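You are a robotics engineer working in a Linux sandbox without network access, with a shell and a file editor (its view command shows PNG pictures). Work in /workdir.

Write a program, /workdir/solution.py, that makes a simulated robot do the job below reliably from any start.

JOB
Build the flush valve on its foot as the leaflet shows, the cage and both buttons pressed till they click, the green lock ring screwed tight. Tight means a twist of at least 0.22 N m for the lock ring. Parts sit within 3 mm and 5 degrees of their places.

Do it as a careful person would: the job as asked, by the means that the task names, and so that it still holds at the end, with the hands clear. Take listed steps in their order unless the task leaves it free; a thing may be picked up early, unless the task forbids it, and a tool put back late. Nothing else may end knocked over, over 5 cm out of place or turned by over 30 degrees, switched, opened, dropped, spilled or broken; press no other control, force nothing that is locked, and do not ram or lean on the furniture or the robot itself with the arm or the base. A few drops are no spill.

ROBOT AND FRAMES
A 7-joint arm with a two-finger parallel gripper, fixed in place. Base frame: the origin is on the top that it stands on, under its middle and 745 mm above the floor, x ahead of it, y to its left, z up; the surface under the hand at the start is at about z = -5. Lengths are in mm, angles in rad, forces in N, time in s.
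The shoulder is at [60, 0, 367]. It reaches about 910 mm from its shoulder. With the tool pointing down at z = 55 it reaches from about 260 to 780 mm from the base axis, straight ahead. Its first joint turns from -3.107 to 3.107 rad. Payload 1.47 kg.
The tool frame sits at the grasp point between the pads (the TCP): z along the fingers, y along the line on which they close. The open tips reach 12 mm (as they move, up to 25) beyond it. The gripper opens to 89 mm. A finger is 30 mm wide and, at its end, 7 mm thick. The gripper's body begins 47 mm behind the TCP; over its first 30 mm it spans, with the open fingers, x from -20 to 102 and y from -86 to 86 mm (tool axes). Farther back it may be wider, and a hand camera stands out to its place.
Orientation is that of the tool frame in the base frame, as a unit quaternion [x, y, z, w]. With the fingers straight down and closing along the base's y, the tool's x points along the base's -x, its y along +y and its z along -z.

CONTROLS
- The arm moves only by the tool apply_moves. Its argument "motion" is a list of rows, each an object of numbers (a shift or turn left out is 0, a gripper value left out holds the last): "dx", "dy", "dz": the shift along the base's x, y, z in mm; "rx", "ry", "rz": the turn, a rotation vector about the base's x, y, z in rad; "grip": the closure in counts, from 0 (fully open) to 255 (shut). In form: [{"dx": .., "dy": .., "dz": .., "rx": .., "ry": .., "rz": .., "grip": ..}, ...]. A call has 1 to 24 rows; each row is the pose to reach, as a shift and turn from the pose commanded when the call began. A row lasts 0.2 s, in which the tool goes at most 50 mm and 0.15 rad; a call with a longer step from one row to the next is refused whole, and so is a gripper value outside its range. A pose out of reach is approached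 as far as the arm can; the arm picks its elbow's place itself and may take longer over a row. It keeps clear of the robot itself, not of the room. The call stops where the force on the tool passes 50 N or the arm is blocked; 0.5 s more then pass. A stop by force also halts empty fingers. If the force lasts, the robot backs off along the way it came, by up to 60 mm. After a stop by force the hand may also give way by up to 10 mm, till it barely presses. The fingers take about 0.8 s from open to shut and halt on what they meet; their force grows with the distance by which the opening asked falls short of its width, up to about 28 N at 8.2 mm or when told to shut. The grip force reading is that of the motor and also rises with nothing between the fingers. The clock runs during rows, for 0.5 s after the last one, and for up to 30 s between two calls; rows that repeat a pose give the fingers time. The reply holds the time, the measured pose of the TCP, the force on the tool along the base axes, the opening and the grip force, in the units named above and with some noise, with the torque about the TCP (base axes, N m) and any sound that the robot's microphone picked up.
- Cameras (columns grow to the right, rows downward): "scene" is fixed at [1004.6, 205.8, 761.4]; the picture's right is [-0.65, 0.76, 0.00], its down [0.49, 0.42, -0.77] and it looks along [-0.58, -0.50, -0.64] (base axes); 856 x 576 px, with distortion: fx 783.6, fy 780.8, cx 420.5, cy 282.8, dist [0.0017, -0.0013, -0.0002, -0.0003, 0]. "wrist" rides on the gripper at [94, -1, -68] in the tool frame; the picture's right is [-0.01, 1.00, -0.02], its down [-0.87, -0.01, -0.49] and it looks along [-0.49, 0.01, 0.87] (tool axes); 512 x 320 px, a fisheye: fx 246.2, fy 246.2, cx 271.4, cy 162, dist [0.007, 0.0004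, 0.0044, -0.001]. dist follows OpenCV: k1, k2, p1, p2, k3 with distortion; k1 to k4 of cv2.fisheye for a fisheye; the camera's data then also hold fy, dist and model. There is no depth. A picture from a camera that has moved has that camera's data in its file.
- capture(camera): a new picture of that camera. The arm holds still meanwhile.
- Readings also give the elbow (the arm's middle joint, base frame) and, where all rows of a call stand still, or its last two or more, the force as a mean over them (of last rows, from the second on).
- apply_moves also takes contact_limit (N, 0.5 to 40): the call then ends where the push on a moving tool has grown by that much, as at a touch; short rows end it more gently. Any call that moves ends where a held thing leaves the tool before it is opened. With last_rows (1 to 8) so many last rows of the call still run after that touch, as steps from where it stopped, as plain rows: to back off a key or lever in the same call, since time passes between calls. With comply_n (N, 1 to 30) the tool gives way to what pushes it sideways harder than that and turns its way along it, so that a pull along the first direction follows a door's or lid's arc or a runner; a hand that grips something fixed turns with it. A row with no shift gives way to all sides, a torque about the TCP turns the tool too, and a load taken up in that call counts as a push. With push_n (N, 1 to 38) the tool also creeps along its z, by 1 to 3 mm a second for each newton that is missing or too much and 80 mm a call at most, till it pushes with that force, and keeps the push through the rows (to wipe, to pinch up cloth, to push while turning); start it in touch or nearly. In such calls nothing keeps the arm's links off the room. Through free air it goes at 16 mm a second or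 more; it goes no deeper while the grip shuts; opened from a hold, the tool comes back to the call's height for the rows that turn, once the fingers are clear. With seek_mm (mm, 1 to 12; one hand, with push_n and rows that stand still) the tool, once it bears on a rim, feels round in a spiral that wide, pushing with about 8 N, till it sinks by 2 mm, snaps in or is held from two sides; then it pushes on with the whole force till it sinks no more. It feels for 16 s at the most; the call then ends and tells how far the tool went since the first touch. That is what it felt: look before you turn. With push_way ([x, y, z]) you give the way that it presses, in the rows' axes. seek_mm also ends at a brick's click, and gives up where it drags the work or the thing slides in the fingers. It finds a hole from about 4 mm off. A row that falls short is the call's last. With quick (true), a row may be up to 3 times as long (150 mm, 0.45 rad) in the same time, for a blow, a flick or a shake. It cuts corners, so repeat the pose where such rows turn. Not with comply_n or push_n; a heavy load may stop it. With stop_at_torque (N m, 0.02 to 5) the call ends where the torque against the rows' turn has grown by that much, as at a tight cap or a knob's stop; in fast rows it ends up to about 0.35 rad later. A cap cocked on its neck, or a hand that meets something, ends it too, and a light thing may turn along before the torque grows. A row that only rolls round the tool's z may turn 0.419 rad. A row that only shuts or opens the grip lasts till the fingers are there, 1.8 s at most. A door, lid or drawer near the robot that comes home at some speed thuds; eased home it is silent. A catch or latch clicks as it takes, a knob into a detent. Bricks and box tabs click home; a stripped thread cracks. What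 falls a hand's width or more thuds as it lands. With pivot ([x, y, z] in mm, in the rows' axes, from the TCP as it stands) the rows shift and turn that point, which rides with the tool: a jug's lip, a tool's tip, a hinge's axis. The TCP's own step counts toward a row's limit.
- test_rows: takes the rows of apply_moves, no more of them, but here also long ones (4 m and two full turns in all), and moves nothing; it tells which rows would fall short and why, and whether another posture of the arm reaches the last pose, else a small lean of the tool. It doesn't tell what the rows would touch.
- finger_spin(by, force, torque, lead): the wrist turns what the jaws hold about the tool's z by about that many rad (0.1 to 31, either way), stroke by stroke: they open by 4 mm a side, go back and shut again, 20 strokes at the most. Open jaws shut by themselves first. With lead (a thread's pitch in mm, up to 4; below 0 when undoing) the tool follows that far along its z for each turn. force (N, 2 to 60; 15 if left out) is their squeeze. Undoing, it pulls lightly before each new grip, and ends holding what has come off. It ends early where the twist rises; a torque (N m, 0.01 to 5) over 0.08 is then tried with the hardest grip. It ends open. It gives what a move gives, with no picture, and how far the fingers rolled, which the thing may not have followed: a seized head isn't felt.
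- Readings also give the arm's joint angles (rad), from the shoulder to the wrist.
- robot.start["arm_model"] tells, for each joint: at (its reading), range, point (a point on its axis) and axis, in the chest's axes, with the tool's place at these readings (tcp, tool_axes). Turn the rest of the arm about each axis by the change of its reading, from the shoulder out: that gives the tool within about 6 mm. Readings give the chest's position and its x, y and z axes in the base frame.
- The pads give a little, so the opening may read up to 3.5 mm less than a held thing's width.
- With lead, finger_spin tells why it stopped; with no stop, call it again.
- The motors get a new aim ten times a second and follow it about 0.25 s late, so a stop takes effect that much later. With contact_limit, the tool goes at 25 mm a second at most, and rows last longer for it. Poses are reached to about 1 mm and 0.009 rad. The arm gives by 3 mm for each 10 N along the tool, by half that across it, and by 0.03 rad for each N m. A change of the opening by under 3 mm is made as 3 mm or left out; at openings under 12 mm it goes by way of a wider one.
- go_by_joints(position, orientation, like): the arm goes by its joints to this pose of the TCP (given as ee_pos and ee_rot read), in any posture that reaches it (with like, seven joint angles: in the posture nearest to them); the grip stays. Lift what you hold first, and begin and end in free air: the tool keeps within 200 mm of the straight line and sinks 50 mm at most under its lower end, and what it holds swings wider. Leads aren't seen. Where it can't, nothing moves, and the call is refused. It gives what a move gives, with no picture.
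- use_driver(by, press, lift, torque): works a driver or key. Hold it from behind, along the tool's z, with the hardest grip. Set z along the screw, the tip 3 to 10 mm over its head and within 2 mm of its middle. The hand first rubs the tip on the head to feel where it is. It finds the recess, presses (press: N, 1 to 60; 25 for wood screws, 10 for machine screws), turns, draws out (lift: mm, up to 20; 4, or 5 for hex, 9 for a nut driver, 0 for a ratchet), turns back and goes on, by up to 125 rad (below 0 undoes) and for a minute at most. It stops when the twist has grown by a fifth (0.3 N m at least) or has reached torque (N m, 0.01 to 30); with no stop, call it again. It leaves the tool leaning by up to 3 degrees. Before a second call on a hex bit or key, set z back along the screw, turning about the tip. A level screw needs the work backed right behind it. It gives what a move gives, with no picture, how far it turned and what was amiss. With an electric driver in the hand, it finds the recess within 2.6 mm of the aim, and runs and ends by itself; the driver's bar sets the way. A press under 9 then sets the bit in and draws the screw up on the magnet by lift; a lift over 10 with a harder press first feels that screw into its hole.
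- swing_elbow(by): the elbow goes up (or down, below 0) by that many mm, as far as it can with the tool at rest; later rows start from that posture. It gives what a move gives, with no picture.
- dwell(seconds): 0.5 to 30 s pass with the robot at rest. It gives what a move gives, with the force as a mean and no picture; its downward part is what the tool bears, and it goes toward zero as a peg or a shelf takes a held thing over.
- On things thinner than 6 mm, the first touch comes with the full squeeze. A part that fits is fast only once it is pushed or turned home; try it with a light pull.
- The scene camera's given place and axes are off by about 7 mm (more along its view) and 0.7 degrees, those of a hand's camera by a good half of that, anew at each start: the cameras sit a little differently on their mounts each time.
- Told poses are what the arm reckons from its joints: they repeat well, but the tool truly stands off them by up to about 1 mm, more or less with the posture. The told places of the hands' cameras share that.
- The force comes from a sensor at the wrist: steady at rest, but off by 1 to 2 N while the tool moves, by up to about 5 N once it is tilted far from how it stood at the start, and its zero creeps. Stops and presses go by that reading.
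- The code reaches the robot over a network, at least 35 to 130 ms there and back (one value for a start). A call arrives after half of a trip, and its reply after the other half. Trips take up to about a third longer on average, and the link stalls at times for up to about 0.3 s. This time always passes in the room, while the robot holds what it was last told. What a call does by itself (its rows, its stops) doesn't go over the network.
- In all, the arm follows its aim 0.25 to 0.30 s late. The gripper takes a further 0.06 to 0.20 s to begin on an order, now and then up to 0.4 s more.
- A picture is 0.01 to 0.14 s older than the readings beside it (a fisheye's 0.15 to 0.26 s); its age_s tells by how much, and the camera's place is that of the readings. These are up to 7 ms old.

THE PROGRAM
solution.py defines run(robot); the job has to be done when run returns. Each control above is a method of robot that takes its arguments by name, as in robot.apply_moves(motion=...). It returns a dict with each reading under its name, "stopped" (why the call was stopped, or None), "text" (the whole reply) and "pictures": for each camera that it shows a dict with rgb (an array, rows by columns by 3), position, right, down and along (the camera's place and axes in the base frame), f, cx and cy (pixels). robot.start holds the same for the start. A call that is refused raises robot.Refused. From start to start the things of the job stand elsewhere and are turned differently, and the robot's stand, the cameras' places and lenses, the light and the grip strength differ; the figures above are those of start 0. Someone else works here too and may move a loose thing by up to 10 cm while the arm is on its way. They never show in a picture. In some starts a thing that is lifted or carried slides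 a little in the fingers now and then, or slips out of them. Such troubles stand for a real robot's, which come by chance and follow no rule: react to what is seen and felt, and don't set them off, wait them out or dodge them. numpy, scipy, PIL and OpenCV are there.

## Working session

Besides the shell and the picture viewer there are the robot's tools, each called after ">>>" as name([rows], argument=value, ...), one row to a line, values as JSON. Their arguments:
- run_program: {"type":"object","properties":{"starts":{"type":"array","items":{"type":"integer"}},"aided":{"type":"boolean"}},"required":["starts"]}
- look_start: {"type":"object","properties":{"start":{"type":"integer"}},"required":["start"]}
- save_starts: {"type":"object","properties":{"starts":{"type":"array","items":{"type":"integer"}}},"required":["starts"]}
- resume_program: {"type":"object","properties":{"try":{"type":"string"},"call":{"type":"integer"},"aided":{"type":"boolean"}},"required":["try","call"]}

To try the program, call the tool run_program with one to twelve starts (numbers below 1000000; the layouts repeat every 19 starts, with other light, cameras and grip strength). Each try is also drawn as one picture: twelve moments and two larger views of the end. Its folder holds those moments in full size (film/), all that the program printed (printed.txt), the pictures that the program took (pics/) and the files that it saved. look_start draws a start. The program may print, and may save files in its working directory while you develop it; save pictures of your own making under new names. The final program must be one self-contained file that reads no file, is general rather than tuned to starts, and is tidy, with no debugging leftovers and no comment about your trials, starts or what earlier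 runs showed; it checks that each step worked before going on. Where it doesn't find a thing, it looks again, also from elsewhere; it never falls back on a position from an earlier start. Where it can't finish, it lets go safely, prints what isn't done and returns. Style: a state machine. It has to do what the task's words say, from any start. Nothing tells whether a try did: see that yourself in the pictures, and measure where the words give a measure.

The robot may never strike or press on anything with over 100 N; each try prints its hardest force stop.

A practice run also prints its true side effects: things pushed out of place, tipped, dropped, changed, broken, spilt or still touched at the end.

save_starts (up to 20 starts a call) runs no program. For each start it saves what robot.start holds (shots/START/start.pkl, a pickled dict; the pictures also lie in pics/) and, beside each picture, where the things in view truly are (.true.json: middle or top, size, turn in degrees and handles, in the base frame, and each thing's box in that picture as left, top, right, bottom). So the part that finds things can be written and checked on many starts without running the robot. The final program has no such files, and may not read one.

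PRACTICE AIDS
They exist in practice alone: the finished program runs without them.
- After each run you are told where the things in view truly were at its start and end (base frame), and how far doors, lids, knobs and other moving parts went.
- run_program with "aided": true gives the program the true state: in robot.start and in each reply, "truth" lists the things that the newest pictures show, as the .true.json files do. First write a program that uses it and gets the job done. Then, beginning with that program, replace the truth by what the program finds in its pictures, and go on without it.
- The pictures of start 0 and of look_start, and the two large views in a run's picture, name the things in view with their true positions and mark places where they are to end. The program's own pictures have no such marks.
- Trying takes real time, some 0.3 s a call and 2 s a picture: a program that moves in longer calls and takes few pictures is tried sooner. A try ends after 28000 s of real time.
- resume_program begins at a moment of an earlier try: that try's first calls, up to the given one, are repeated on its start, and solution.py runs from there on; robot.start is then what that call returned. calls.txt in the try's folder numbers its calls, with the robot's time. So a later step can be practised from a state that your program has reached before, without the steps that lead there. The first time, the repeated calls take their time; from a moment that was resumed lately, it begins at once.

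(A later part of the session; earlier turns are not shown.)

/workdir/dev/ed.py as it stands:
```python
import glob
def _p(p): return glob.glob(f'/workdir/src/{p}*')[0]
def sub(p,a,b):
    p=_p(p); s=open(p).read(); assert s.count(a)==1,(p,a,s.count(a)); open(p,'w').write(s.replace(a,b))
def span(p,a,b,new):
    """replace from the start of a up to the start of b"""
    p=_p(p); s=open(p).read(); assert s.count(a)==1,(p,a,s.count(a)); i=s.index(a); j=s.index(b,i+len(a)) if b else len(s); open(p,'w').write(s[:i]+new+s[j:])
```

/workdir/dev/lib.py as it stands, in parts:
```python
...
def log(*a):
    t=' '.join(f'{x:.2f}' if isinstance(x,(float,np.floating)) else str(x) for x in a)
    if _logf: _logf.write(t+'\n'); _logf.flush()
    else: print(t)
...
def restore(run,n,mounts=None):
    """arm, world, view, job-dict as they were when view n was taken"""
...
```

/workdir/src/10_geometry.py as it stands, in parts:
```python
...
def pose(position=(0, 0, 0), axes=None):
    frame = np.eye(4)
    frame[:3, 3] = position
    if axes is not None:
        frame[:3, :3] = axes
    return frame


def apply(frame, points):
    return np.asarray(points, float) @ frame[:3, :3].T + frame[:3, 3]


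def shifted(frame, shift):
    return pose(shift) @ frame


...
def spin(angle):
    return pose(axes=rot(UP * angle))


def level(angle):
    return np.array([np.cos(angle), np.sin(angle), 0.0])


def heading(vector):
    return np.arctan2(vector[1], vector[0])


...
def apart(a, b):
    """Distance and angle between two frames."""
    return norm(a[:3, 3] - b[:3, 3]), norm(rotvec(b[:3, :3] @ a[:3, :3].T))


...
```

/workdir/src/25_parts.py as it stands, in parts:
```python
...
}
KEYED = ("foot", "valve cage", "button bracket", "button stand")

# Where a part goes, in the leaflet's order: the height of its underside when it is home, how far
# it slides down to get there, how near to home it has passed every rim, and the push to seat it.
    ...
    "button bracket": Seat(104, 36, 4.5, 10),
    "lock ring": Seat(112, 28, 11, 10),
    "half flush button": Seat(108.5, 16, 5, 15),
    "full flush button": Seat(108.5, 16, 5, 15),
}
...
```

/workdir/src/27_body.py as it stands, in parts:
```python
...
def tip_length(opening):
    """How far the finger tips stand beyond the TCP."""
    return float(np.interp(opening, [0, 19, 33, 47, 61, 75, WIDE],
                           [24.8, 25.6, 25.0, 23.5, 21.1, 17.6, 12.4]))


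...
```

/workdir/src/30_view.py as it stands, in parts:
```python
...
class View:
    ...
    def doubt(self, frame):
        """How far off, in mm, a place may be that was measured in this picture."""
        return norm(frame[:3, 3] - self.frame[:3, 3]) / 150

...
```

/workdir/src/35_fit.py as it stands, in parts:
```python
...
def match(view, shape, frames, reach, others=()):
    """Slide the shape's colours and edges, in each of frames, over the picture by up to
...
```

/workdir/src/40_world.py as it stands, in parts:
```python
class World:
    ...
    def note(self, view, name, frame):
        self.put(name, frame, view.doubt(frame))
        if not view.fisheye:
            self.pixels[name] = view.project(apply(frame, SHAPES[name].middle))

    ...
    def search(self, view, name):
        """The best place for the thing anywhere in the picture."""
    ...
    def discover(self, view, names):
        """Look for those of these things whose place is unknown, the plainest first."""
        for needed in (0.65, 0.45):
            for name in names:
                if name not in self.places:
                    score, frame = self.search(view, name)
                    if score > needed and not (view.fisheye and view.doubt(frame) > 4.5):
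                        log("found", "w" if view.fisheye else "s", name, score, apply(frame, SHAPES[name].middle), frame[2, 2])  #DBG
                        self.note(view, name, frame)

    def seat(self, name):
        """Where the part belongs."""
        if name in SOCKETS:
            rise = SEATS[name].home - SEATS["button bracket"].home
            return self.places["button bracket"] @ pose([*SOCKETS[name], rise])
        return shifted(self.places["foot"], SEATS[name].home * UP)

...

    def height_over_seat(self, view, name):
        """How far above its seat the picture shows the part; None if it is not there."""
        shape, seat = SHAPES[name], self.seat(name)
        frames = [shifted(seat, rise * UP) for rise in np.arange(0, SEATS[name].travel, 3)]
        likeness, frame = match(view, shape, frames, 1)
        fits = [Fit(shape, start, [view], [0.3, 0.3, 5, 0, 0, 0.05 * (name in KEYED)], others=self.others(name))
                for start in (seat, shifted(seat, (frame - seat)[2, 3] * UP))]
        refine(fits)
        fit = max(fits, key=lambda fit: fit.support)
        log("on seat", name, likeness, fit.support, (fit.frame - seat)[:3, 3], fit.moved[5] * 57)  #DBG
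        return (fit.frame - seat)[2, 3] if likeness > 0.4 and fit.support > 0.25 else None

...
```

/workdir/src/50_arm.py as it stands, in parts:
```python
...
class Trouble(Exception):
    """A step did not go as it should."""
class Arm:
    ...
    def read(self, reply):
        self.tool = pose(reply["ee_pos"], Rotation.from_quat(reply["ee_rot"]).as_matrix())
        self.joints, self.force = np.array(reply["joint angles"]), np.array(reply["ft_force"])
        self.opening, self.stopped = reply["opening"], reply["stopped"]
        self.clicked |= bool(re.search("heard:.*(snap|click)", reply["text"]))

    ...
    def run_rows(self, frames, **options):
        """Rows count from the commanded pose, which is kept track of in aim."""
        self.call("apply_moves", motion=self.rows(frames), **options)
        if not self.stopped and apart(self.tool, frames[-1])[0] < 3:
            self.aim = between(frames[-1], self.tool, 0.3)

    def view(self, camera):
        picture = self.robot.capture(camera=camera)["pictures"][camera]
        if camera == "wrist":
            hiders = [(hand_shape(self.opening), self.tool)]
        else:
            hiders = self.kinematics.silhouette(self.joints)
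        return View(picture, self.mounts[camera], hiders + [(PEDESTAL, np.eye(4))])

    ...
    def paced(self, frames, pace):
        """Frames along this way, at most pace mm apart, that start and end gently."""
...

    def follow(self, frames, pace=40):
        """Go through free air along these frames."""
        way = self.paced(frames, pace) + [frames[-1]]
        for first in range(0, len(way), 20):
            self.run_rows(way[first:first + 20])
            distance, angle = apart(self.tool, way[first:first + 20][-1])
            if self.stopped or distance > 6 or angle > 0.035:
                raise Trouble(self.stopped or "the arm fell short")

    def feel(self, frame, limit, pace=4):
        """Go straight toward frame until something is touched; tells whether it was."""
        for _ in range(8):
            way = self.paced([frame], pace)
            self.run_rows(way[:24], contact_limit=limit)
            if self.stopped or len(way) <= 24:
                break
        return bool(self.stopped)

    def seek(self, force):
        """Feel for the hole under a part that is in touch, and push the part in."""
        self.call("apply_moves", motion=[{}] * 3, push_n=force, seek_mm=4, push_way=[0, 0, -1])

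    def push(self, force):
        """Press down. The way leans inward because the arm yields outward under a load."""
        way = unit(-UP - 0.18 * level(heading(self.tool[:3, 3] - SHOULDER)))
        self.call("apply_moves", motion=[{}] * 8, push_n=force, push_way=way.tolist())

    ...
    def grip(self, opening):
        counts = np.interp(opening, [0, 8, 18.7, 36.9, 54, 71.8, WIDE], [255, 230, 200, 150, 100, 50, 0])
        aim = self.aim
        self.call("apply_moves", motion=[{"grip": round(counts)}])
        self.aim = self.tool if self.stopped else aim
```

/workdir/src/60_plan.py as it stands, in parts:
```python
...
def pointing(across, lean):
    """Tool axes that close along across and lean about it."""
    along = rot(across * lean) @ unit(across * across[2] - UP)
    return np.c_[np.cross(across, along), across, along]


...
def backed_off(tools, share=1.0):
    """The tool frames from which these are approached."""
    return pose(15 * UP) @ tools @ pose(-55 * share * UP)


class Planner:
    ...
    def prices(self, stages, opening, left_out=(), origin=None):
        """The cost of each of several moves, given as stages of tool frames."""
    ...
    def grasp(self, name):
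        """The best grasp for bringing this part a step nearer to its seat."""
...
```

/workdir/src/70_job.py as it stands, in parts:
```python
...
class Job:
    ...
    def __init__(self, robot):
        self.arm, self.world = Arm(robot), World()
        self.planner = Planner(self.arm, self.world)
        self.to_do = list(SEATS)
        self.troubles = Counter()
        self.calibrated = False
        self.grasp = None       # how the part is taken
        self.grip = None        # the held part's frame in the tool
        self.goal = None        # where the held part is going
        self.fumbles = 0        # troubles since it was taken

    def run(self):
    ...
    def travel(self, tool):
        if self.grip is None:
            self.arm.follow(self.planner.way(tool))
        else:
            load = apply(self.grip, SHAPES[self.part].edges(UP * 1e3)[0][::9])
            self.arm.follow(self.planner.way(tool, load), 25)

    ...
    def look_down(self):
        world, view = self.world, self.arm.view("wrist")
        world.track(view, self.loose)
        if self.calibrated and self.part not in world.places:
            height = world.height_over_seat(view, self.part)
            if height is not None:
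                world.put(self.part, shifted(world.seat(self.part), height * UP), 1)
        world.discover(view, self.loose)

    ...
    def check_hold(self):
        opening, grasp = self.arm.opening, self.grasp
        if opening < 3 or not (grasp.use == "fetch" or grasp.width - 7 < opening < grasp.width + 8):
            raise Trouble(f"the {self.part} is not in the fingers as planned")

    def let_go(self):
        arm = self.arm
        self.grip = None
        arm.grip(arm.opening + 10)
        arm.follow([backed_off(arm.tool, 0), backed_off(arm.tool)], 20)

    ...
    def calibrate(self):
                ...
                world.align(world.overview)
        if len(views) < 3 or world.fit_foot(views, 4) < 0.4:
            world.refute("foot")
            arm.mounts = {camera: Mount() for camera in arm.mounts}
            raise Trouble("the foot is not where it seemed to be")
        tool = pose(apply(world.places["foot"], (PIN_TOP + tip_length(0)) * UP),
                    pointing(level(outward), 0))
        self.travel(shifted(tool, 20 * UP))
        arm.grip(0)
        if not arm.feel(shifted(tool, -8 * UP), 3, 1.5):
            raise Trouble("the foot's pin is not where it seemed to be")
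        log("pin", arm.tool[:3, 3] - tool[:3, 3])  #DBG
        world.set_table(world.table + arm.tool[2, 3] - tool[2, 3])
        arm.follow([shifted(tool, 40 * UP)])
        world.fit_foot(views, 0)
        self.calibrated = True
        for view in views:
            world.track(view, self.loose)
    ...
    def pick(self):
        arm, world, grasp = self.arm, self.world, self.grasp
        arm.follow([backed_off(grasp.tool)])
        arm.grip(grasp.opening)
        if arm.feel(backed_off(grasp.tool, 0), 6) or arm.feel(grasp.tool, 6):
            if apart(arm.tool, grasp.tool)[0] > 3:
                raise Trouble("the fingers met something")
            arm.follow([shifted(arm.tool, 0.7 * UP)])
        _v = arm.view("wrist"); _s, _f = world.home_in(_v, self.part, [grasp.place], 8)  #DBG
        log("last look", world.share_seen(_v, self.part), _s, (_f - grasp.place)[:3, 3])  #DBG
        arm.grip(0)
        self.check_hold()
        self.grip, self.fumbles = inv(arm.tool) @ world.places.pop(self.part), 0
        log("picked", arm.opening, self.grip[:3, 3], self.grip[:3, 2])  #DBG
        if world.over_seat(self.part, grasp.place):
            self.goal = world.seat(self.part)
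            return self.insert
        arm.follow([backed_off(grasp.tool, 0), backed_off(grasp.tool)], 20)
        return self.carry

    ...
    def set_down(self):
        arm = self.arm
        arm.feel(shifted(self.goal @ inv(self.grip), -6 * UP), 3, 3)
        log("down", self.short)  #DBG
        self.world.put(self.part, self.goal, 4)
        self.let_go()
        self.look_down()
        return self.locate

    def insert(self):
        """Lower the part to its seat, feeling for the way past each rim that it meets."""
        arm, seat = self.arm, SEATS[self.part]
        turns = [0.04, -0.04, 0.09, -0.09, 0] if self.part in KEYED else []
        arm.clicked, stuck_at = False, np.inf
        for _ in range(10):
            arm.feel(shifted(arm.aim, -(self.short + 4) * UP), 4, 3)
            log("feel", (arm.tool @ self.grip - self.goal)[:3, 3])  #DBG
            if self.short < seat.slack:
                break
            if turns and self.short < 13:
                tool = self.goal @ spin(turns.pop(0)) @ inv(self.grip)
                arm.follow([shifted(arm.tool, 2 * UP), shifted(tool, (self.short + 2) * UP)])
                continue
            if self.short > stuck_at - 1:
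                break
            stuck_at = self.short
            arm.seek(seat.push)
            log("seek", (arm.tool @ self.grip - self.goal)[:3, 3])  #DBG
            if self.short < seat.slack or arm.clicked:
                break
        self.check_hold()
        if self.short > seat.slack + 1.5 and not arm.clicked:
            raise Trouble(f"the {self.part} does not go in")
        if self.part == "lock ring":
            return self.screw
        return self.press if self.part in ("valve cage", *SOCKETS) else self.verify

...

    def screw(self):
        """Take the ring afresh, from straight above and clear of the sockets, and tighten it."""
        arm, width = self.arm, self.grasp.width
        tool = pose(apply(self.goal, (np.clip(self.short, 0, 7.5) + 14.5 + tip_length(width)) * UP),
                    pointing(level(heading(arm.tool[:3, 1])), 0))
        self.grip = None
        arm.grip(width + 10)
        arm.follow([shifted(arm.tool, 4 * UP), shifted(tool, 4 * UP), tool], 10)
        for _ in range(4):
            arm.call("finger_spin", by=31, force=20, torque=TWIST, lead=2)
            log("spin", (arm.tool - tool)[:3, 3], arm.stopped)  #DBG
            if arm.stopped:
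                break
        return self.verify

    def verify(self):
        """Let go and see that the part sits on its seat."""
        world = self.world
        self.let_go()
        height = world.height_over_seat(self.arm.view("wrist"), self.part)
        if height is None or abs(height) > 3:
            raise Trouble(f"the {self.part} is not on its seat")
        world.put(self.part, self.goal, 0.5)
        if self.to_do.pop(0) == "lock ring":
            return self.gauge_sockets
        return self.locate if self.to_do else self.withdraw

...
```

```bash
cd /workdir; grep -B6 'TROUBLE verify.*fell short' runs/023_start5/log.txt runs/023_start0/log.txt -h | cut -c1-250; for s in 0 1; do ./lg "023_start$s" '^(TROUBLE|last|truth in|in hand|feel|seek|spin|on seat|sockets|down|Trace)|heard' 130 | paste -sd'|' | sed 's/|last/\nlast/g; s/  */ /g'; done
```

```text
feel [ 1.03 -0.01  9.3 ]
   # 58 apply {'push_n': 12, 'seek_mm': 4, 'n': 3} 141.30 [599.8, -56.8, 136.8] F [-1.8, -4.2, 9.8] o 27.40 mean force: [-1.22, -0.11, 7.5] / the tool went since the first touch: [-1.3, -0.3, -0.6]
seek [-0.27 -1.8  -0.99]
== verify ['overflow tube'] call 58 cpu 28
   # 59 apply {'n': 1, 'grip': 149} 143.00 [599.7, -56.8, 136.7] F [-0.6, -1.0, 0.0] o 37.10 mean force: [-0.64, -0.81, 0.02]
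   # 60 apply {'n': 7} 145.00 [614.6, -40.1, 196.1] F [-0.7, -1.0, -0.1] o 37.10 
TROUBLE verify ['overflow tube'] the arm fell short
--
feel [ 0.24 -0.45 24.91]
   # 174 apply {'push_n': 10, 'seek_mm': 4, 'n': 3} 384.60 [599.7, -58.0, 122.1] F [8.7, 11.1, 5.0] o 53.30 mean force: [-0.44, -0.41, 7.45] / the tool went since the first touch: [-1.0, -1.0, -1.0]
seek [-0.39 -1.7  -0.09]
== verify ['button bracket'] call 174 cpu 64
   # 175 apply {'n': 1, 'grip': 74} 386.00 [599.7, -57.6, 121.9] F [-0.3, 0.0, 0.1] o 63.70 mean force: [0.0, 0.14, 0.29]
   # 176 apply {'n': 7} 388.10 [592.9, -69.1, 186.5] F [-0.2, 0.4, 0.3] o 63.70 
TROUBLE verify ['button bracket'] the arm fell short
--
feel [ 0.57  1.11 14.42]
   # 138 apply {'push_n': 10, 'seek_mm': 4, 'n': 3} 303.50 [347.9, -302.7, 123.4] F [6.8, 0.9, 11.0] o 53.60 mean force: [1.13, 1.07, 7.21] / the tool went since the first touch: [-1.0, 0.7, -0.5]
seek [0.4  1.45 0.62]
== verify ['button bracket'] call 138 cpu 37
   # 139 apply {'n': 1, 'grip': 73} 305.20 [347.9, -302.7, 123.3] F [0.7, -0.3, 0.3] o 63.60 mean force: [1.07, -0.11, 0.32]
   # 140 apply {'n': 7} 307.20 [342.1, -301.1, 187.0] F [0.4, -0.1, 0.0] o 63.60 
TROUBLE verify ['button bracket'] the arm fell short
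last look 0.79 0.88 [-0.81 0.35 0. ]|truth in hand [ 0.4 -0.1 0.1] tilt 0 0|in hand 0.75 [0.69 0.04 0. ] slid 0.78 [1.05 0.86] |feel [ 0.23 -0.01 37.91]|seek [-0.01 0.53 -1.49]|on seat valve seal 0.85 0.84 [0.14 0.08 0.67] -0.00
last look 1.00 0.52 [-0.38 -0.04 0. ]|truth in hand [-0.1 -0.9 0.2] tilt 0 0|in hand 0.53 [-0.45 0.22 0. ] slid 0.60 [1.12 0.99] |feel [ 0.24 0.4 -0.9 ]|on seat overflow tube 0.76 0.76 [ 0.24 -0.46 0.18] 0.00
last look 1.00 0.97 [-1.01 0.69 0. ]|truth in hand [-0.4 -0.7 -0.8] tilt 0 0|in hand 0.75 [0.88 0.66 0. ] slid 0.78 [1.16 0.68] |feel [ 0.16 0.36 -0.09]|on seat float 0.67 0.87 [-0.07 -0.26 0.24] 0.00
last look 0.96 0.00 [-80849.17 10254.44 -2124.21]|truth in hand [ 1.5 -3. 2.1] tilt 0 0|in hand 0.51 [ 0.85 -0.03 -1.82] slid 0.70 [2.55 1.89] |down -2.32
last look 0.98 0.70 [ 0.22 -0.24 0. ]|truth in hand [ 0.2 -0.2 -0.2] tilt 0 0|in hand 0.57 [0.44 1.13 0.97] slid 0.68 [1.8 0.42] |feel [-0.02 0.19 1.41]| # 117 apply {'push_n': 28, 'n': 8} 249.40 [347.9, -304.1, 124.1] F [-6.0, 6.0, 30.5] o 36.90 mean force: [-4.86, 4.83, 27.8] / |on seat valve cage 0.85 0.67 [0.16 0.11 0.72] -0.89
last look 0.96 0.81 [-0.81 -0.6 0. ]|truth in hand [-0.5 -0.4 -0.7] tilt 0 0|in hand 0.65 [ 1.17 -0.04 -0.75] slid 0.83 [2.04 1.19] |feel [ 0.57 1.11 14.42]|seek [0.4 1.45 0.62]|TROUBLE verify ['button bracket'] the arm fell short|on seat button bracket 0.68 0.71 [-0.54 0.02 0.98] -2.23
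last look 0.52 0.27 [0.26 0.24 0. ]|feel [-0.71 0.64 0.98]|on seat button bracket 0.62 0.62 [-0.42 0.4 -1.23] -2.19
last look 1.00 0.98 [1.15 0.91 0. ]|truth in hand [-0.7 -0.7 -1.1] tilt 0 0|in hand 0.85 [0.17 0.3 0. ] slid 0.93 [0.94 0.19] |feel [ 0.13 -0.22 19.01]|seek [0.33 1.36 7.41]|spin [ 0.07 0.22 -6.17] None|spin [ 0.37 -0.48 -6.47] the twist at the wrist rose to the torque asked for|on seat lock ring 0.80 0.94 [-0. -0.05 2.49] -0.00|sockets 2 0.61 [-1.1 -0.07 0.08 0. 0. -2.11]
last look 1.00 0.79 [-13.59 -3.63 -0. ]|truth in hand [0.1 0.8 0.3] tilt 0 0|in hand 0.53 [ 0.44 0.46 -0. ] slid 0.77 [5.81 4.77] |feel [0.32 0.06 0.68]| # 202 apply {'push_n': 12, 'n': 8} 494.20 [350.4, -239.5, 166.5] F [-1.6, 2.1, 13.1] o 15.60 mean force: [-1.38, 2.09, 11.79] /|on seat half flush button 0.78 0.68 [ 0.71 -0.18 0.08] 0.00
last look 1.00 0.75 [-0.62 0.52 -0. ]|truth in hand [-0.4 -0.5 0.3] tilt 83 82|in hand 0.74 [ 0.55 -0.43 0. ] slid 0.82 [0.94 0.3 ] |down -0.05
last look 1.00 0.71 [ 0.36 0.33 -0. ]|truth in hand [-0.9 0.4 -0.4] tilt 0 0|in hand 0.81 [-0.19 0.01 0. ] slid 0.81 [1.96 2.64] |feel [0.5 0.38 1.86]| # 243 apply {'push_n': 28, 'n': 8} 567.90 [383.2, -264.5, 169.1] F [0.8, 2.3, 27.9] o 21.70 mean force: [0.95, 2.29, 27.12] / h|on seat full flush button 0.53 0.64 [0.07 0.35 0.97] 0.00
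last look 0.79 0.93 [0.03 0.47 0. ]|truth in hand [ 1. -0.9 0.6] tilt 0 0|in hand 0.70 [ 0.35 -0.31 0. ] slid 0.71 [0.69 0.03] |feel [-0. -0.08 37.41]|seek [-0.01 0.29 -0.8 ]|on seat valve seal 0.85 0.80 [0.34 0.37 0.52] -0.00
last look 1.00 0.43 [-0.23 0.29 0. ]|truth in hand [ 1.2 -0.7 0.3] tilt 0 0|in hand 0.39 [ 0.9 -0.37 0. ] slid 0.47 [1.57 1.03] |feel [ 0.87 -0.29 -0.2 ]|on seat overflow tube 0.54 0.58 [ 0.29 -0.07 0.17] 0.00
last look 1.00 0.00 [0. 0. 0.]|TROUBLE pick ['float'] the float is not in the fingers as planned|on seat float 0.00 0.00 [0. 0. 0.] 0.00
last look 1.00 0.98 [-0.58 -0.46 0. ]|truth in hand [ 0.8 0.2 -0.1] tilt 0 0|in hand 0.77 [ 0.28 -0.39 0. ] slid 0.78 [0.99 0.98] |feel [ 0.06 -0.39 0.3 ]|on seat float 0.66 0.84 [ 0.06 -0.24 0.15] -0.00
last look 0.94 0.52 [-0.22 -0.2 -0. ]|truth in hand [-0. 3.7 3. ] tilt 91 90|in hand 0.54 [ 1.32 -0.02 1.31] slid 0.57 [2.38 2.15] |down -4.96|on seat valve cage 0.11 0.31 [-0.06 0.07 2.57] -0.11
last look 1.00 0.08 [-5.12 -1.14 -0.01]|truth in hand [-0.6 1.3 2.2] tilt 0 0|in hand 0.31 [ 1.65 -0.59 -0.45] slid 0.68 [ 2.65 120.19] SLID|truth in hand [ 4.7 -2.3 0.2] tilt 0 0|in hand 0.67 [-0.08 -0.19 0.19] slid 0.67 [0.19 0.18] |down 0.39
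last look 0.98 0.71 [-0.02 0.29 0. ]|truth in hand [ 1.4 0.4 -0. ] tilt 0 0|in hand 0.50 [ 0.13 -0.88 -0.08] slid 0.57 [1.74 0.76] |feel [ 0.47 -0.24 1.31]| # 152 apply {'push_n': 28, 'n': 8} 329.70 [298.7, -235.8, 124.0] F [-8.1, 3.1, 28.5] o 36.90 mean force: [-7.93, 3.33, 28.22] /|on seat valve cage 0.83 0.61 [0.04 0.16 0.95] 0.24
last look 1.00 0.64 [-0.76 0.19 0. ]|truth in hand [ 0.1 1.3 -0.5] tilt 0 0|in hand 0.63 [-0.2 -0.51 -0.33] slid 0.78 [1.68 0.61] |feel [-0.24 -0.51 0.52]|on seat button bracket 0.77 0.78 [-0.36 0.03 1.15] 0.09
last look 1.00 0.99 [-0.33 -0.36 0. ]|truth in hand [0.1 1.2 0.4] tilt 0 0|in hand 0.65 [ 0.65 -0.44 0. ] slid 0.71 [1.12 0.52] |feel [ 0.19 -0.92 18.01]|seek [-0.15 -1.48 7.11]|spin [ 0.64 -0.56 -4.56] the twist at the wrist rose to the torque asked for|on seat lock ring 0.80 0.80 [0.12 0.2 2.61] -0.00|sockets 2 0.76 [ 0.22 -0.28 0.16 0. 0. 1.12]
last look 1.00 0.90 [ 1.37 -0.46 -0. ]|truth in hand [0.8 0.1 0.4] tilt 86 85|in hand 0.68 [-0.54 -0.45 -0. ] slid 0.74 [3.32 2.14] |down -0.02
last look 1.00 0.87 [ 0.09 -0.44 -0. ]|truth in hand [ 0.1 0.4 -0.4] tilt 0 0|in hand 0.78 [ 0.1 -0.3 0. ] slid 0.76 [5.29 5.99] |feel [ 0.1 -0.41 1.7 ]| # 239 apply {'push_n': 28, 'n': 8} 551.80 [292.2, -174.1, 160.5] F [0.5, -3.4, 27.3] o 15.50 mean force: [0.06, -2.35, 26.0] / |on seat half flush button 0.72 0.86 [-0.21 0.07 0.76] 0.00
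last look 1.00 0.71 [ 0.13 -0.76 -0. ]|truth in hand [ 0.8 -0.2 -1.2] tilt 0 0|in hand 0.67 [ 0.11 -0.24 0. ] slid 0.70 [0.67 1.27] |feel [ 0.06 -0.13 2.52]| # 262 apply {'push_n': 20, 'n': 8} 595.20 [324.1, -188.8, 164.1] F [0.1, 2.1, 21.9] o 21.70 mean force: [0.2, 1.48, 19.19] / he|on seat full flush button 0.21 0.34 [-0.02 0.23 0.69] -0.00|TROUBLE verify ['full flush button'] the full flush button is not on its seat|on seat full flush button 0.40 0.48 [0. 0.07 1.23] 0.00
last look 0.81 0.31 [ 0.02 0.26 -0. ]|feel [0. 0. 1.23]|TROUBLE press ['full flush button'] the full flush button does not click| # 288 apply {'n': 11} 637.50 [302.9, -187.8, 213.9] F [-1.2, 0.1, -0.2] o 21.10 heard: pop|TROUBLE recover ['full flush button'] the arm fell short|TROUBLE carry ['full flush button'] the full flush button cannot be placed as it is held|TROUBLE carry ['full flush button'] the full flush button cannot be placed as it is held|on seat full flush button 0.79 0.62 [ 0.02 -0.12 2.91] 0.00
last look 0.81 0.36 [ 0.62 0.12 -0. ]|feel [0.2 0. 2.81]| # 310 apply {'push_n': 20, 'n': 8} 670.40 [307.5, -190.5, 181.5] F [-3.5, 4.9, 21.0] o 22.00 mean force: [-3.31, 4.61, 20.11] /|on seat full flush button 0.78 0.54 [ 0.04 -0.01 1.37] 0.00
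```

```bash
cd /workdir && cat > /tmp/e.py <<'E'
from ed import *
span('50','    def follow(self','    def feel(self','''    def follow(self, frames, pace=40):
        """Go through free air along these frames."""
        way = self.paced(frames, pace) + [frames[-1]]
        for first in range(0, len(way), 20):
            rows = way[first:first + 20]
            self.run_rows(rows)
            if not self.stopped and 2.5 < apart(self.tool, rows[-1])[0] < 15:
                self.run_rows(self.paced(rows[-1:], 10))
            distance, angle = apart(self.tool, rows[-1])
            if self.stopped or distance > 6 or angle > 0.035:
                raise Trouble(self.stopped or "the arm fell short")

''')
sub('50','''push_n=force, seek_mm=4, push_way=[0, 0, -1])
''','''push_n=force, seek_mm=4, push_way=[0, 0, -1])
        if not self.stopped and self.force[2] > 3:
            self.push(2)
''')
sub('40','''    def height_over_seat(self, view, name):''','''    def height_over_seat(self, view, name, needed):''')
sub('40','if likeness > 0.4 and fit.support > 0.25 else None','if min(likeness, 1.3 * fit.support) > needed else None')
span('40','''        for needed in (0.65, 0.45):''','    def seat(self','''        missing = [name for name in names if name not in self.places]
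        for needed in (0.65, 0.45):
            for name in list(missing):
                score, frame = self.search(view, name)
                if score < 0.4 or (view.fisheye and view.doubt(frame) > 4.5):
                    missing.remove(name)
                elif score > needed:
                    log("found", "w" if view.fisheye else "s", name, score, apply(frame, SHAPES[name].middle), frame[2, 2])  #DBG
                    missing.remove(name)
                    self.note(view, name, frame)

''')
sub('25','Seat(112, 28, 11, 10)','Seat(113.5, 27, 9.5, 10)')
sub('25','"half flush button": Seat(108.5, 16, 5, 15),\n    "full flush button": Seat(108.5, 16, 5, 15),','"half flush button": Seat(109, 15, 4, 10),\n    "full flush button": Seat(109, 15, 4, 10),')
sub('25','''"button bracket", "button stand")
''','''"button bracket", "button stand")
CLICKING = ("valve cage", *SOCKETS)
''')
sub('70','world.height_over_seat(view, self.part)','world.height_over_seat(view, self.part, 0.5)')
span('70','''        _v = arm.view("wrist")''','''        arm.grip(0)
        self.check_hold()''','''        likeness, _ = match(arm.view("wrist"), SHAPES[self.part], [grasp.place], 3)
        log("last look", likeness)  #DBG
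        if likeness < 0.3 and self.troubles[len(self.to_do)] < 3:
            raise Trouble(f"the {self.part} has moved")
''')
sub('70','''        arm.follow([backed_off(grasp.tool, 0), backed_off(grasp.tool)], 20)
        return self.carry''','''        arm.clicked = False
        arm.follow([backed_off(grasp.tool, 0), backed_off(grasp.tool)], 20)
        return self.carry''')
sub('70','inv(self.grip), -6 * UP), 3, 3)','inv(self.grip), -10 * UP), 3, 3)')
span('70','''        arm.clicked, stuck_at = False''','    def screw(self','''        stuck_at = np.inf
        for _ in range(16):
            before = self.short
            arm.feel(shifted(arm.aim, -(before + 4) * UP), 5, 3)
            log("feel", (arm.tool @ self.grip - self.goal)[:3, 3])  #DBG
            if self.short < seat.slack or arm.clicked:
                break
            if self.short < before - 2:
                continue
            if turns and self.short < 13:
                tool = self.goal @ spin(turns.pop(0)) @ inv(self.grip)
                arm.follow([shifted(arm.tool, 3 * UP), shifted(tool, (self.short + 1.5) * UP)])
            elif self.short < stuck_at - 1:
                stuck_at = self.short
                arm.seek(seat.push)
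                log("seek", (arm.tool @ self.grip - self.goal)[:3, 3])  #DBG
            else:
                break
        self.check_hold()
        if self.short > seat.slack + 1.5 and not arm.clicked:
            raise Trouble(f"the {self.part} does not go in")
        if self.part in SOCKETS and not arm.clicked:
            return self.touch_button
        return {"valve cage": self.press, "lock ring": self.screw}.get(self.part, self.verify)

    def touch_button(self):
        """Leave the button standing in its socket and set the shut finger tips on its head."""
        arm = self.arm
        self.let_go()
        self.world.put(self.part, shifted(self.goal, 2 * UP), 1)
        top = self.world.seat(self.part) @ pose((64 + tip_length(0)) * UP)
        tools = [pose(top[:3, 3], pointing(level(heading(top[:3, 1]) + half + turn), 0))
                 for half in circle(2) for turn in (0, -0.5, 0.5)]
        tool = tools[self.planner.prices([np.array(tools)], 0, [self.part]).argmin()]
        arm.grip(0)
        self.travel(shifted(tool, 22 * UP))
        if not arm.feel(shifted(tool, -4 * UP), 3, 3):
            raise Trouble(f"the {self.part} does not stand in its socket")
        log("touch", (arm.tool - tool)[:3, 3])  #DBG
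        return self.press

    def press(self):
        arm = self.arm
        for force in (15, 28, 38):
            if not arm.clicked:
                arm.push(force)
        arm.push(2)
        if not arm.clicked:
            raise Trouble(f"the {self.part} does not click")
        return self.verify

''')
sub('70','np.clip(self.short, 0, 7.5) + 14.5','np.clip(self.short, 0, 6) + 14')
sub('70','''            if arm.stopped:
                break
        return self.verify
''','''            if arm.stopped:
                break
        if "torque asked" not in (arm.stopped or ""):
            raise Trouble("the lock ring has not come tight")
        return self.verify
''')
sub('70','''        height = world.height_over_seat(self.arm.view("wrist"), self.part)
        if height is None or abs(height) > 3:
            raise Trouble(f"the {self.part} is not on its seat")
''','''        height = world.height_over_seat(arm.view("wrist"), self.part, 0.25)
        if not (arm.clicked if self.part in CLICKING else height is not None and abs(height) < 3):
            raise Trouble(f"the {self.part} is not on its seat")
        arm.clicked = False
''')
sub('70','''        """Let go and see that the part sits on its seat."""
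        world = self.world''','''        """Let go and see that the part sits on its seat."""
        arm, world = self.arm, self.world''')
sub('70','''        self.grip = None
        arm.grip(arm.opening + 10)
''','''        self.grip = None
        if arm.opening > 3:
            arm.grip(arm.opening + 10)
''')
E
./py /tmp/e.py; cat > dev/t_last.py <<'E'
from lib import *
import harness
for R in ['023_start5','023_start0','023_start1']:
    L=open(f'/workdir/runs/{R}/log.txt').read().split('\n'); out=[]
    for i,l in enumerate(L):
        if l.startswith('last look'):
            a,w,v,d=restore(R,L[i-1].split()[1]); n=d['job']['to_do'][0]
            out.append('%s %.2f'%(n.split()[-1][:4],match(v,SHAPES[n],[d['job']['grasp'][-1]],3)[0]))
    print(*out,sep=', ')
E
./py t_last.py; cat > sm <<'E'
#!/bin/bash
# sm RUNGLOB : one line per pick
for R in $(ls -d /workdir/runs/$1); do echo "## $(basename $R)"
grep -E '^(TROUBLE|last|truth in|in hand|feel|seek|spin|touch|sockets|down|Trace|== pick|== verify|on seat|grasp)|heard' $R/log.txt | python3 -c "
import sys,re
out=[];g='';ver=0
for l in sys.stdin:
    l=l.strip(); n=[float(x) for x in re.findall(r'-?\d+\.?\d*',l)]
    if l.startswith('grasp'): g=re.sub(r'(valve|flush|button|overflow|lock) ','',l[6:l.index(' cost')]).replace('.40','').replace('.60','').replace('.80','')
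    elif l.startswith('== pick'): out.append('\n%d %s:'%(n[0],g))
    elif l.startswith('== verify'): ver=1
    elif l.startswith('last'): out.append('L%.2f'%n[-1])
    elif l.startswith('truth'):
        if max(map(abs,n[:3]))>2 or abs(n[3]-n[4])>2: out.append('TRUE(%.0f %.0f %.0f t%d)'%(*n[:3],n[3]-n[4]))
    elif l.startswith('in hand'): out.append('H%.2f/%.2f'%(n[0],n[4])+(' SLID(%.0f,%.0f)'%(n[5],n[6]) if 'SLID' in l else ''))
    elif l[:4] in('feel','seek','touc','down'): out.append('%s%.1f'%(l[0],n[-1]))
    elif l.startswith('spin'): out.append('spin%.1f'%n[2]+('T' if 'torque asked' in l else '' if 'None' in l else l[25:]))
    elif l.startswith('on seat'):
        if ver or n[0]>.3: out.append('V%.2f/%.2f/%.1f'%(n[0],n[1],n[4]))
        ver=0
    elif l.startswith('sockets'): out.append('S%.2f/%.1f'%(n[1],n[-1]))
    elif 'heard' in l: out.append(re.search(r'heard: (\w+)',l)[1]+(str(int(n[1])) if 'push_n' in l else ''))
    else: out.append('\n   !'+re.sub(r'\[.*?\] ','',l[8:])[:110])
print(' '.join(out)[1:])
"; done
E
chmod +x sm
```

```text
Traceback (most recent call last):
  File "/workdir/dev/t_last.py", line 7, in <module>
    a,w,v,d=restore(R,L[i-1].split()[1]); n=d['job']['to_do'][0]
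            ~~~~~~~^^^^^^^^^^^^^^^^^^^^^
  File "/workdir/dev/lib.py", line 47, in restore
    return a,w,a.view(c,{'pictures':{c:d['pic']}}),d
               ~~~~~~^^^^^^^^^^^^^^^^^^^^^^^^^^^^^
TypeError: Arm.view() takes 2 positional arguments but 3 were given
```

>>> run_program(starts=[2,3,4,6,8,9], aided=true)

```text
start 2: the program ran to its end; ended at 511 s after 221 calls; force stops 0; side effects: none; picture: runs/024_start2/film.png
truly, at the start (base frame, mm): valve seal middle [333.0, -439.0, -1.0], turned 80.0 degrees; overflow tube middle [518.0, -461.0, 44.0], turned 71.0 degrees; float middle [486.0, -292.0, 5.0], turned 59.0 degrees; button bracket middle [192.0, -216.0, 1.0], turned -164.0 degrees; valve cage middle [10.0, -336.0, 18.0], turned 166.0 degrees; lock ring middle [289.0, -236.0, 3.0], turned 114.0 degrees; full flush button middle [648.0, -183.0, -1.0], turned 75.0 degrees; half flush button middle [429.0, -438.0, -2.0], turned -22.0 degrees; leaflet middle [410.0, -631.0, 124.0], turned 177.0 degrees
truly, at the end (base frame, mm): valve seal middle [342.0, -339.0, 31.0], turned 78.0 degrees; overflow tube middle [342.0, -339.0, 79.0], turned 68.0 degrees; button bracket middle [342.0, -327.0, 105.0], turned 177.0 degrees; valve cage middle [342.0, -336.0, 69.0], turned 178.0 degrees; lock ring middle [342.0, -339.0, 116.0], turned 105.0 degrees; full flush button middle [355.0, -296.0, 132.0], turned 0.0 degrees; half flush button middle [332.0, -295.0, 132.0], turned 54.0 degrees
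The flush valve is built.

start 3: the program ran to its end; ended at 275 s after 139 calls; force stops 0; side effects: none; picture: runs/024_start3/film.png
truly, at the start (base frame, mm): valve seal middle [533.0, -296.0, 1.0], turned 145.0 degrees; overflow tube middle [138.0, -488.0, 46.0], turned 65.0 degrees; float middle [322.0, -412.0, 8.0], turned -148.0 degrees; button bracket middle [436.0, -470.0, 4.0], turned -134.0 degrees; valve cage middle [241.0, -692.0, 20.0], turned 8.0 degrees; lock ring middle [431.0, -645.0, 6.0], turned 51.0 degrees; full flush button middle [94.0, -352.0, 2.0], turned 35.0 degrees; half flush button middle [217.0, -386.0, 0.0], turned -74.0 degrees; button stand middle [339.0, -196.0, 7.0], turned -37.0 degrees
truly, at the end (base frame, mm): valve seal middle [303.0, -546.0, 33.0], turned 149.0 degrees; overflow tube middle [138.0, -488.0, 46.0], turned 65.0 degrees; float middle [322.0, -412.0, 8.0], turned -148.0 degrees; button bracket middle [436.0, -470.0, 4.0], turned -134.0 degrees; valve cage middle [241.0, -692.0, 20.0], turned 8.0 degrees; lock ring middle [431.0, -645.0, 6.0], turned 51.0 degrees; full flush button middle [94.0, -352.0, 2.0], turned 35.0 degrees; half flush button middle [217.0, -386.0, 0.0], turned -74.0 degrees; button stand middle [339.0, -196.0, 7.0], turned -37.0 degrees
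approach: the overflow tube is no longer there
locate: no clear way
locate: no clear way
locate: no clear way
locate: no clear way
locate: no clear way
locate: no clear way
locate: no clear way
locate: no clear way
locate: no clear way
locate: no clear way
locate: no clear way
Not done: overflow tube, float, valve cage, button bracket, lock ring, half flush button, full flush button

start 4: the program ran to its end; ended at 642 s after 289 calls; force stops 0; side effects: none; picture: runs/024_start4/film.png
truly, at the start (base frame, mm): valve seal middle [727.0, -209.0, -2.0], turned -178.0 degrees; overflow tube middle [664.0, -336.0, 43.0], turned -27.0 degrees; float middle [275.0, -365.0, 4.0], turned -122.0 degrees; button bracket middle [498.0, -195.0, 0.0], turned -122.0 degrees; valve cage middle [312.0, -197.0, 17.0], turned 145.0 degrees; lock ring middle [599.0, -194.0, 2.0], turned 54.0 degrees; full flush button middle [624.0, -252.0, -2.0], turned 100.0 degrees; half flush button middle [404.0, -326.0, -4.0], turned 138.0 degrees; leaflet middle [627.0, -565.0, 123.0], turned -163.0 degrees
truly, at the end (base frame, mm): valve seal middle [510.0, -321.0, 30.0], turned -173.0 degrees; overflow tube middle [510.0, -320.0, 78.0], turned -21.0 degrees; button bracket middle [510.0, -309.0, 104.0], turned -177.0 degrees; valve cage middle [510.0, -318.0, 68.0], turned -177.0 degrees; lock ring middle [510.0, -321.0, 115.0], turned 55.0 degrees; full flush button middle [520.0, -277.0, 130.0], turned -165.0 degrees; half flush button middle [497.0, -278.0, 130.0], turned 75.0 degrees
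pick: the part slipped out of the fingers
carry: the part slipped out of the fingers
pick: the part slipped out of the fingers
The flush valve is built.

start 6: the program ran to its end; ended at 1461 s after 773 calls; force stops 1, the hardest at 50 N; side effects: none; picture: runs/024_start6/film.png
truly, at the start (base frame, mm): valve seal middle [539.0, -203.0, 1.0], turned 139.0 degrees; overflow tube middle [484.0, -282.0, 46.0], turned 95.0 degrees; float middle [312.0, -58.0, 8.0], turned 154.0 degrees; button bracket middle [177.0, -139.0, 4.0], turned 172.0 degrees; valve cage middle [204.0, -272.0, 22.0], turned -33.0 degrees; lock ring middle [409.0, -293.0, 6.0], turned -5.0 degrees; full flush button middle [336.0, -187.0, 2.0], turned 48.0 degrees; half flush button middle [457.0, -163.0, 0.0], turned 64.0 degrees; leaflet middle [232.0, -475.0, 126.0], turned 169.0 degrees; button stand middle [620.0, -362.0, 7.0], turned 121.0 degrees
truly, at the end (base frame, mm): valve seal middle [312.0, -257.0, 33.0], turned 143.0 degrees; overflow tube middle [312.0, -257.0, 81.0], turned 88.0 degrees; button bracket middle [314.0, -245.0, 108.0], turned 175.0 degrees; valve cage middle [313.0, -254.0, 72.0], turned 176.0 degrees; lock ring middle [312.0, -257.0, 119.0], turned -80.0 degrees; full flush button middle [328.0, -214.0, 134.0], turned -20.0 degrees; half flush button middle [305.0, -212.0, 134.0], turned 66.0 degrees; leaflet middle [232.0, -475.0, 126.0], turned 169.0 degrees
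insert: the valve seal does not go in
insert: the valve seal does not go in
carry: the part slipped out of the fingers
press: the valve cage does not click
carry: the full flush button cannot be placed as it is held
carry: the full flush button cannot be placed as it is held
carry: the full flush button cannot be placed as it is held
carry: the full flush button cannot be placed as it is held
carry: the part slipped out of the fingers
set_down: the part slipped out of the fingers
pick: the part slipped out of the fingers
carry: the part slipped out of the fingers
carry: the part slipped out of the fingers
carry: the part slipped out of the fingers
The flush valve is built.

start 8: the program ran to its end; ended at 819 s after 397 calls; force stops 0; side effects: none; picture: runs/024_start8/film.png
truly, at the start (base frame, mm): valve seal middle [516.0, 27.0, 1.0], turned -167.0 degrees; overflow tube middle [637.0, -538.0, 46.0], turned -109.0 degrees; float middle [694.0, -196.0, 7.0], turned -1.0 degrees; button bracket middle [341.0, -120.0, 3.0], turned 52.0 degrees; valve cage middle [692.0, -321.0, 20.0], turned 23.0 degrees; lock ring middle [797.0, -142.0, 5.0], turned 125.0 degrees; full flush button middle [497.0, -293.0, 1.0], turned 176.0 degrees; half flush button middle [786.0, -359.0, -1.0], turned -161.0 degrees; leaflet middle [367.0, -407.0, 126.0], turned 143.0 degrees
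truly, at the end (base frame, mm): valve seal middle [546.0, -237.0, 33.0], turned -162.0 degrees; overflow tube middle [546.0, -236.0, 81.0], turned -108.0 degrees; button bracket middle [554.0, -227.0, 107.0], turned 140.0 degrees; valve cage middle [548.0, -234.0, 71.0], turned 140.0 degrees; lock ring middle [546.0, -236.0, 118.0], turned 72.0 degrees; full flush button middle [497.0, -293.0, 1.0], turned 176.0 degrees; half flush button middle [566.0, -195.0, 134.0], turned 42.0 degrees; leaflet middle [367.0, -407.0, 126.0], turned 143.0 degrees
carry: the part slipped out of the fingers
carry: the part slipped out of the fingers
pick: the fingers met something
pick: the fingers met something
pick: the fingers met something
pick: the fingers met something
pick: the fingers met something
pick: the fingers met something
pick: the fingers met something
pick: the fingers met something
pick: the fingers met something
pick: the fingers met something
pick: the fingers met something
pick: the fingers met something
Not done: full flush button

start 9: the program ran to its end; ended at 574 s after 227 calls; force stops 0; side effects: none; picture: runs/024_start9/film.png
truly, at the start (base frame, mm): valve seal middle [507.0, -27.0, -2.0], turned 31.0 degrees; overflow tube middle [639.0, -178.0, 43.0], turned 28.0 degrees; float middle [458.0, -227.0, 5.0], turned -174.0 degrees; button bracket middle [315.0, -70.0, 1.0], turned -52.0 degrees; valve cage middle [216.0, -312.0, 17.0], turned -46.0 degrees; full flush button middle [445.0, -97.0, -1.0], turned 45.0 degrees; half flush button middle [602.0, -11.0, -3.0], turned 162.0 degrees; button stand middle [609.0, -278.0, 4.0], turned -129.0 degrees
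truly, at the end (base frame, mm): valve seal middle [344.0, -213.0, 30.0], turned 31.0 degrees; overflow tube middle [344.0, -213.0, 78.0], turned 28.0 degrees; button bracket middle [343.0, -201.0, 105.0], turned 180.0 degrees; valve cage middle [343.0, -210.0, 69.0], turned -180.0 degrees; lock ring middle [343.0, -213.0, 116.0], turned 121.0 degrees; full flush button middle [355.0, -169.0, 131.0], turned 4.0 degrees; half flush button middle [332.0, -169.0, 131.0], turned 20.0 degrees; leaflet middle [313.0, -498.0, 123.0], turned -178.0 degrees
The flush valve is built.
```

```bash
cd /workdir; ./sm '024*'
```

```text
## 024_start2
26 seal mount 17: L0.91 H0.78/0.80 f34.1 f33.6 s-1.2 f-1.5 V0.86/0.76/0.6 
47 tube mount 28: L0.55 H0.58/0.64 f-0.5 V0.56/0.69/-0.3 
65 float mount 48: L0.98 H0.83/0.82 f0.3 V0.67/0.90/0.7 
84 cage stand 58: L0.94 H0.74/0.75 d-0.6 
103 cage mount 37: L0.93 TRUE(1 2 -0 t0) H0.54/0.48 f1.5 snap15 V0.81/0.59/-0.3 
125 bracket mount 54: L0.78 H0.63/0.83 f0.1 V0.67/0.75/0.5 
143 ring mount 49: L0.93 H0.89/0.93 f6.0 spin-4.8 spin-5.2T V0.81/0.93/0.1 S0.85/0.1 
170 half mount 15: L0.94 H0.80/0.86 f0.3 t0.2 snap15 V0.82/0.74/-0.8 
197 full mount 21: L0.97 H0.75/0.75 f-0.6 t0.2 snap28 V0.75/0.52/-1.4
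## 024_start3
26 seal mount 17: L0.86 H0.74/0.73 f37.5 f37.4 s-1.3 f-1.3 V0.84/0.81/0.3 
   !approach the overflow tube is no longer there 
   !locate no clear way 
   !locate no clear way 
   !locate no clear way 
   !locate no clear way 
   !locate no clear way 
   !locate no clear way 
   !locate no clear way 
   !locate no clear way 
   !locate no clear way 
   !locate no clear way 
   !locate no clear way
## 024_start4
26 seal mount 17: L0.89 H0.76/0.77 f37.6 f37.6 s-0.7 f-0.7 V0.85/0.73/0.6 
47 tube mount 28: L0.47 H0.45/0.49 f-0.9 V0.60/0.62/0.1 
65 float mount 48: L0.92 H0.71/0.72 f0.1 V0.64/0.79/0.5 
85 cage stand 58: L0.86 
   !pick the part slipped out of the fingers 
99 cage stand 58: L0.88 thud 
   !carry the part slipped out of the fingers 
114 cage stand 58: L0.90 thud 
   !pick the part slipped out of the fingers V0.35/0.16/2.2 
133 cage stand 58: L0.72 TRUE(5 -0 1 t6) H0.31/0.67 SLID(2,7) d0.6 
152 cage mount 37: L0.88 H0.61/0.61 f1.3 snap28 V0.77/0.48/-0.2 
174 bracket mount 54: L0.79 H0.72/0.79 f-0.1 V0.61/0.60/0.2 
192 ring mount 49: L0.95 H0.88/0.89 f5.6 spin-5.7 spin-4.9T V0.77/0.88/0.0 S0.81/-0.3 
218 half mount 15: L0.95 H0.74/0.85 f0.9 t-0.1 snap15 V0.75/0.70/-1.6 
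243 full fetch 8: L0.63 H0.51/0.53 d0.1 
261 full mount 21: L0.84 TRUE(2 0 1 t3) H0.43/0.49 f14.2 f13.9 s-0.8 f-0.7 t-0.1 snap28 V0.70/0.48/-0.8
## 024_start6
26 seal mount 17: L0.90 H0.34/0.54 SLID(16,9) TRUE(6 -7 14 t9) H0.56/0.53 f27.9 f27.8 s27.9 f28.0 
   !insert the valve seal does not go in TRUE(5 -6 13 t6) H0.49/0.53 f27.6 f27.6 s27.6 f27.7 
   !insert the valve seal does not go in TRUE(6 -5 14 t6) H0.53/0.59 SLID(3,2) d-10.5 
65 seal mount 17: L0.92 H0.42/0.55 f37.7 f37.6 s-0.8 f-0.9 V0.84/0.73/0.6 
86 tube mount 28: L0.65 H0.39/0.48 f-0.6 V0.57/0.52/1.1 
104 float mount 48: L0.98 H0.60/0.74 f0.2 V0.71/0.84/-0.5 
126 cage stand 58: L0.96 TRUE(1 2 -0 t1) H0.26/0.27 d1.2 
145 cage mount 37: L0.86 thud 
   !carry the part slipped out of the fingers V0.34/0.25/5.4 
160 cage mount 37: L0.89 H0.40/0.52 f11.8 f11.3 f11.8 f11.7 f11.5 f11.4 f11.2 s5.2 f5.1 s2.3 f2.2 
   !press the valve cage does not click TRUE(1 3 2 t3) H0.26/0.46 SLID(7,12) H0.50/0.49 f1.5 snap28 V0.67/0.44/0.5 
213 bracket fetch 54: L0.85 H0.54/0.76 d-0.3 
231 bracket mount 54: L0.76 H0.61/0.65 f25.4 f25.4 s0.1 f0.1 V0.63/0.58/0.8 
252 ring mount 49: L0.93 H0.60/0.77 f15.9 f15.9 s5.4 f5.4 spin-5.5 spin-5.9T V0.77/0.75/0.7 S0.72/0.2 
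282 half mount 15: L0.92 H0.86/0.81 f1.2 t0.1 snap15 V0.83/0.67/0.4 
309 full fetch 63: L0.43 TRUE(33 -9 -2 t4) H0.10/0.53 SLID(290,17) 
   !carry the full flush button cannot be placed as it is held 
   !carry the full flush button cannot be placed as it is held 
   !carry the full flush button cannot be placed as it is held 
   !carry the full flush button cannot be placed as it is held 
333 full fetch 21: L0.79 H0.55/0.57 d0.0 
351 full mount 21: L0.90 thud 
   !carry the part slipped out of the fingers 
366 full fetch 21: L0.74 H0.69/0.69 
   !set_down the part slipped out of the fingers 
384 full fetch 21: L0.80 H0.59/0.58 d0.0 
402 full fetch 21: L0.86 H0.59/0.61 d0.1 
420 full fetch 21: L0.70 H0.54/0.57 d0.1 
438 full fetch 21: L0.84 
   !pick the part slipped out of the fingers 
452 full fetch 21: L0.88 H0.59/0.62 d0.0 
470 full fetch 21: L0.82 
   !carry the part slipped out of the fingers 
485 full fetch 21: L0.87 H0.68/0.67 d0.2 
503 full fetch 21: L0.88 H0.60/0.60 d0.1 
521 full fetch 21: L0.90 H0.64/0.66 d-0.1 
539 full fetch 21: L0.89 H0.61/0.60 d-0.2 
557 full fetch 21: L0.89 H0.60/0.59 d0.3 
575 full fetch 21: L0.88 H0.58/0.58 d-0.7 
593 full fetch 21: L0.87 H0.62/0.62 d0.0 
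611 full fetch 21: L0.92 H0.59/0.64 d0.3 
629 full fetch 21: L0.74 H0.61/0.62 d-0.0 
647 full fetch 21: L0.87 H0.56/0.56 d0.2 
665 full fetch 21: L0.91 
   !carry the part slipped out of the fingers V0.33/0.37/0.0 
680 full fetch 21: L0.88 H0.60/0.60 d0.2 
698 full fetch 21: L0.91 H0.59/0.58 d0.1 
716 full fetch 21: L0.92 
   !carry the part slipped out of the fingers 
731 full fetch 21: L0.86 H0.71/0.72 d0.4 
750 full mount 21: L0.90 TRUE(-0 -0 -2 t0) H0.39/0.75 SLID(2,3) f2.1 t-0.0 snap28 V0.83/0.43/-0.1
## 024_start8
26 seal mount 17: L0.89 H0.64/0.66 f37.6 f37.6 s-1.1 f-1.1 V0.84/0.83/-0.0 
47 tube mount 28: L0.70 H0.57/0.60 f-0.6 V0.71/0.66/1.5 
65 float mount 48: L0.95 H0.79/0.81 f0.3 V0.68/0.85/-0.6 
87 cage stand 58: L0.82 H0.65/0.66 d0.1 
107 cage mount 37: L0.88 H0.48/0.60 f1.4 snap28 V0.81/0.68/0.8 
130 bracket mount 54: L0.89 H0.49/0.82 SLID(3,1) f2.4 V0.78/0.84/1.7 
148 ring mount 49: L0.99 thud 
   !carry the part slipped out of the fingers 
163 ring mount 49: L0.97 TRUE(-0 -1 -0 t180) H0.77/0.87 f4.8 spin-3.8T V0.79/0.82/0.9 S0.81/-0.3 
188 half fetch 63: L0.97 H0.90/0.91 d-0.2 
208 half mount 15: L0.96 thud 
   !carry the part slipped out of the fingers 
223 half mount 15: L0.96 H0.75/0.85 f0.8 t-0.1 snap28 V0.71/0.67/-1.2 
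249 full mount 21: 
   !pick the fingers met something 
262 full mount 21: 
   !pick the fingers met something 
274 full fetch 63: 
   !pick the fingers met something 
287 full fetch 8: 
   !pick the fingers met something 
300 full fetch 8: 
   !pick the fingers met something 
311 full fetch 21: 
   !pick the fingers met something 
323 full mount 21: 
   !pick the fingers met something 
336 full fetch 21: 
   !pick the fingers met something 
348 full fetch 8: 
   !pick the fingers met something 
360 full fetch 8: 
   !pick the fingers met something 
377 full fetch 8: 
   !pick the fingers met something 
390 full fetch 8: 
   !pick the fingers met something
## 024_start9
26 seal mount 17: L0.93 H0.63/0.64 f37.8 f37.8 s-1.2 f-1.2 V0.85/0.79/0.4 
47 tube mount 28: L0.45 H0.39/0.48 f-0.5 V0.58/0.54/-1.0 
65 float mount 48: L0.98 H0.74/0.75 f0.2 V0.68/0.84/-0.2 
85 cage stand 58: L0.90 TRUE(-5 2 -0 t0) H0.51/0.61 d0.7 
105 cage mount 37: L0.80 TRUE(0 -2 0 t0) H0.55/0.56 f1.0 snap28 V0.70/0.42/0.5 
127 bracket mount 54: L0.76 H0.49/0.68 f24.8 f0.0 V0.62/0.63/0.8 
147 ring mount 49: L0.95 TRUE(0 -2 0 t0) H0.56/0.69 f16.2 f5.6 spin-5.2 spin-6.1T V0.78/0.79/0.6 S0.76/0.1 
176 half mount 15: L0.94 H0.85/0.87 f1.3 t-0.1 snap15 V0.81/0.66/-0.3 
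203 full mount 21: L0.86 H0.65/0.69 f0.8 t-0.0 snap15 V0.74/0.42/-0.6
```

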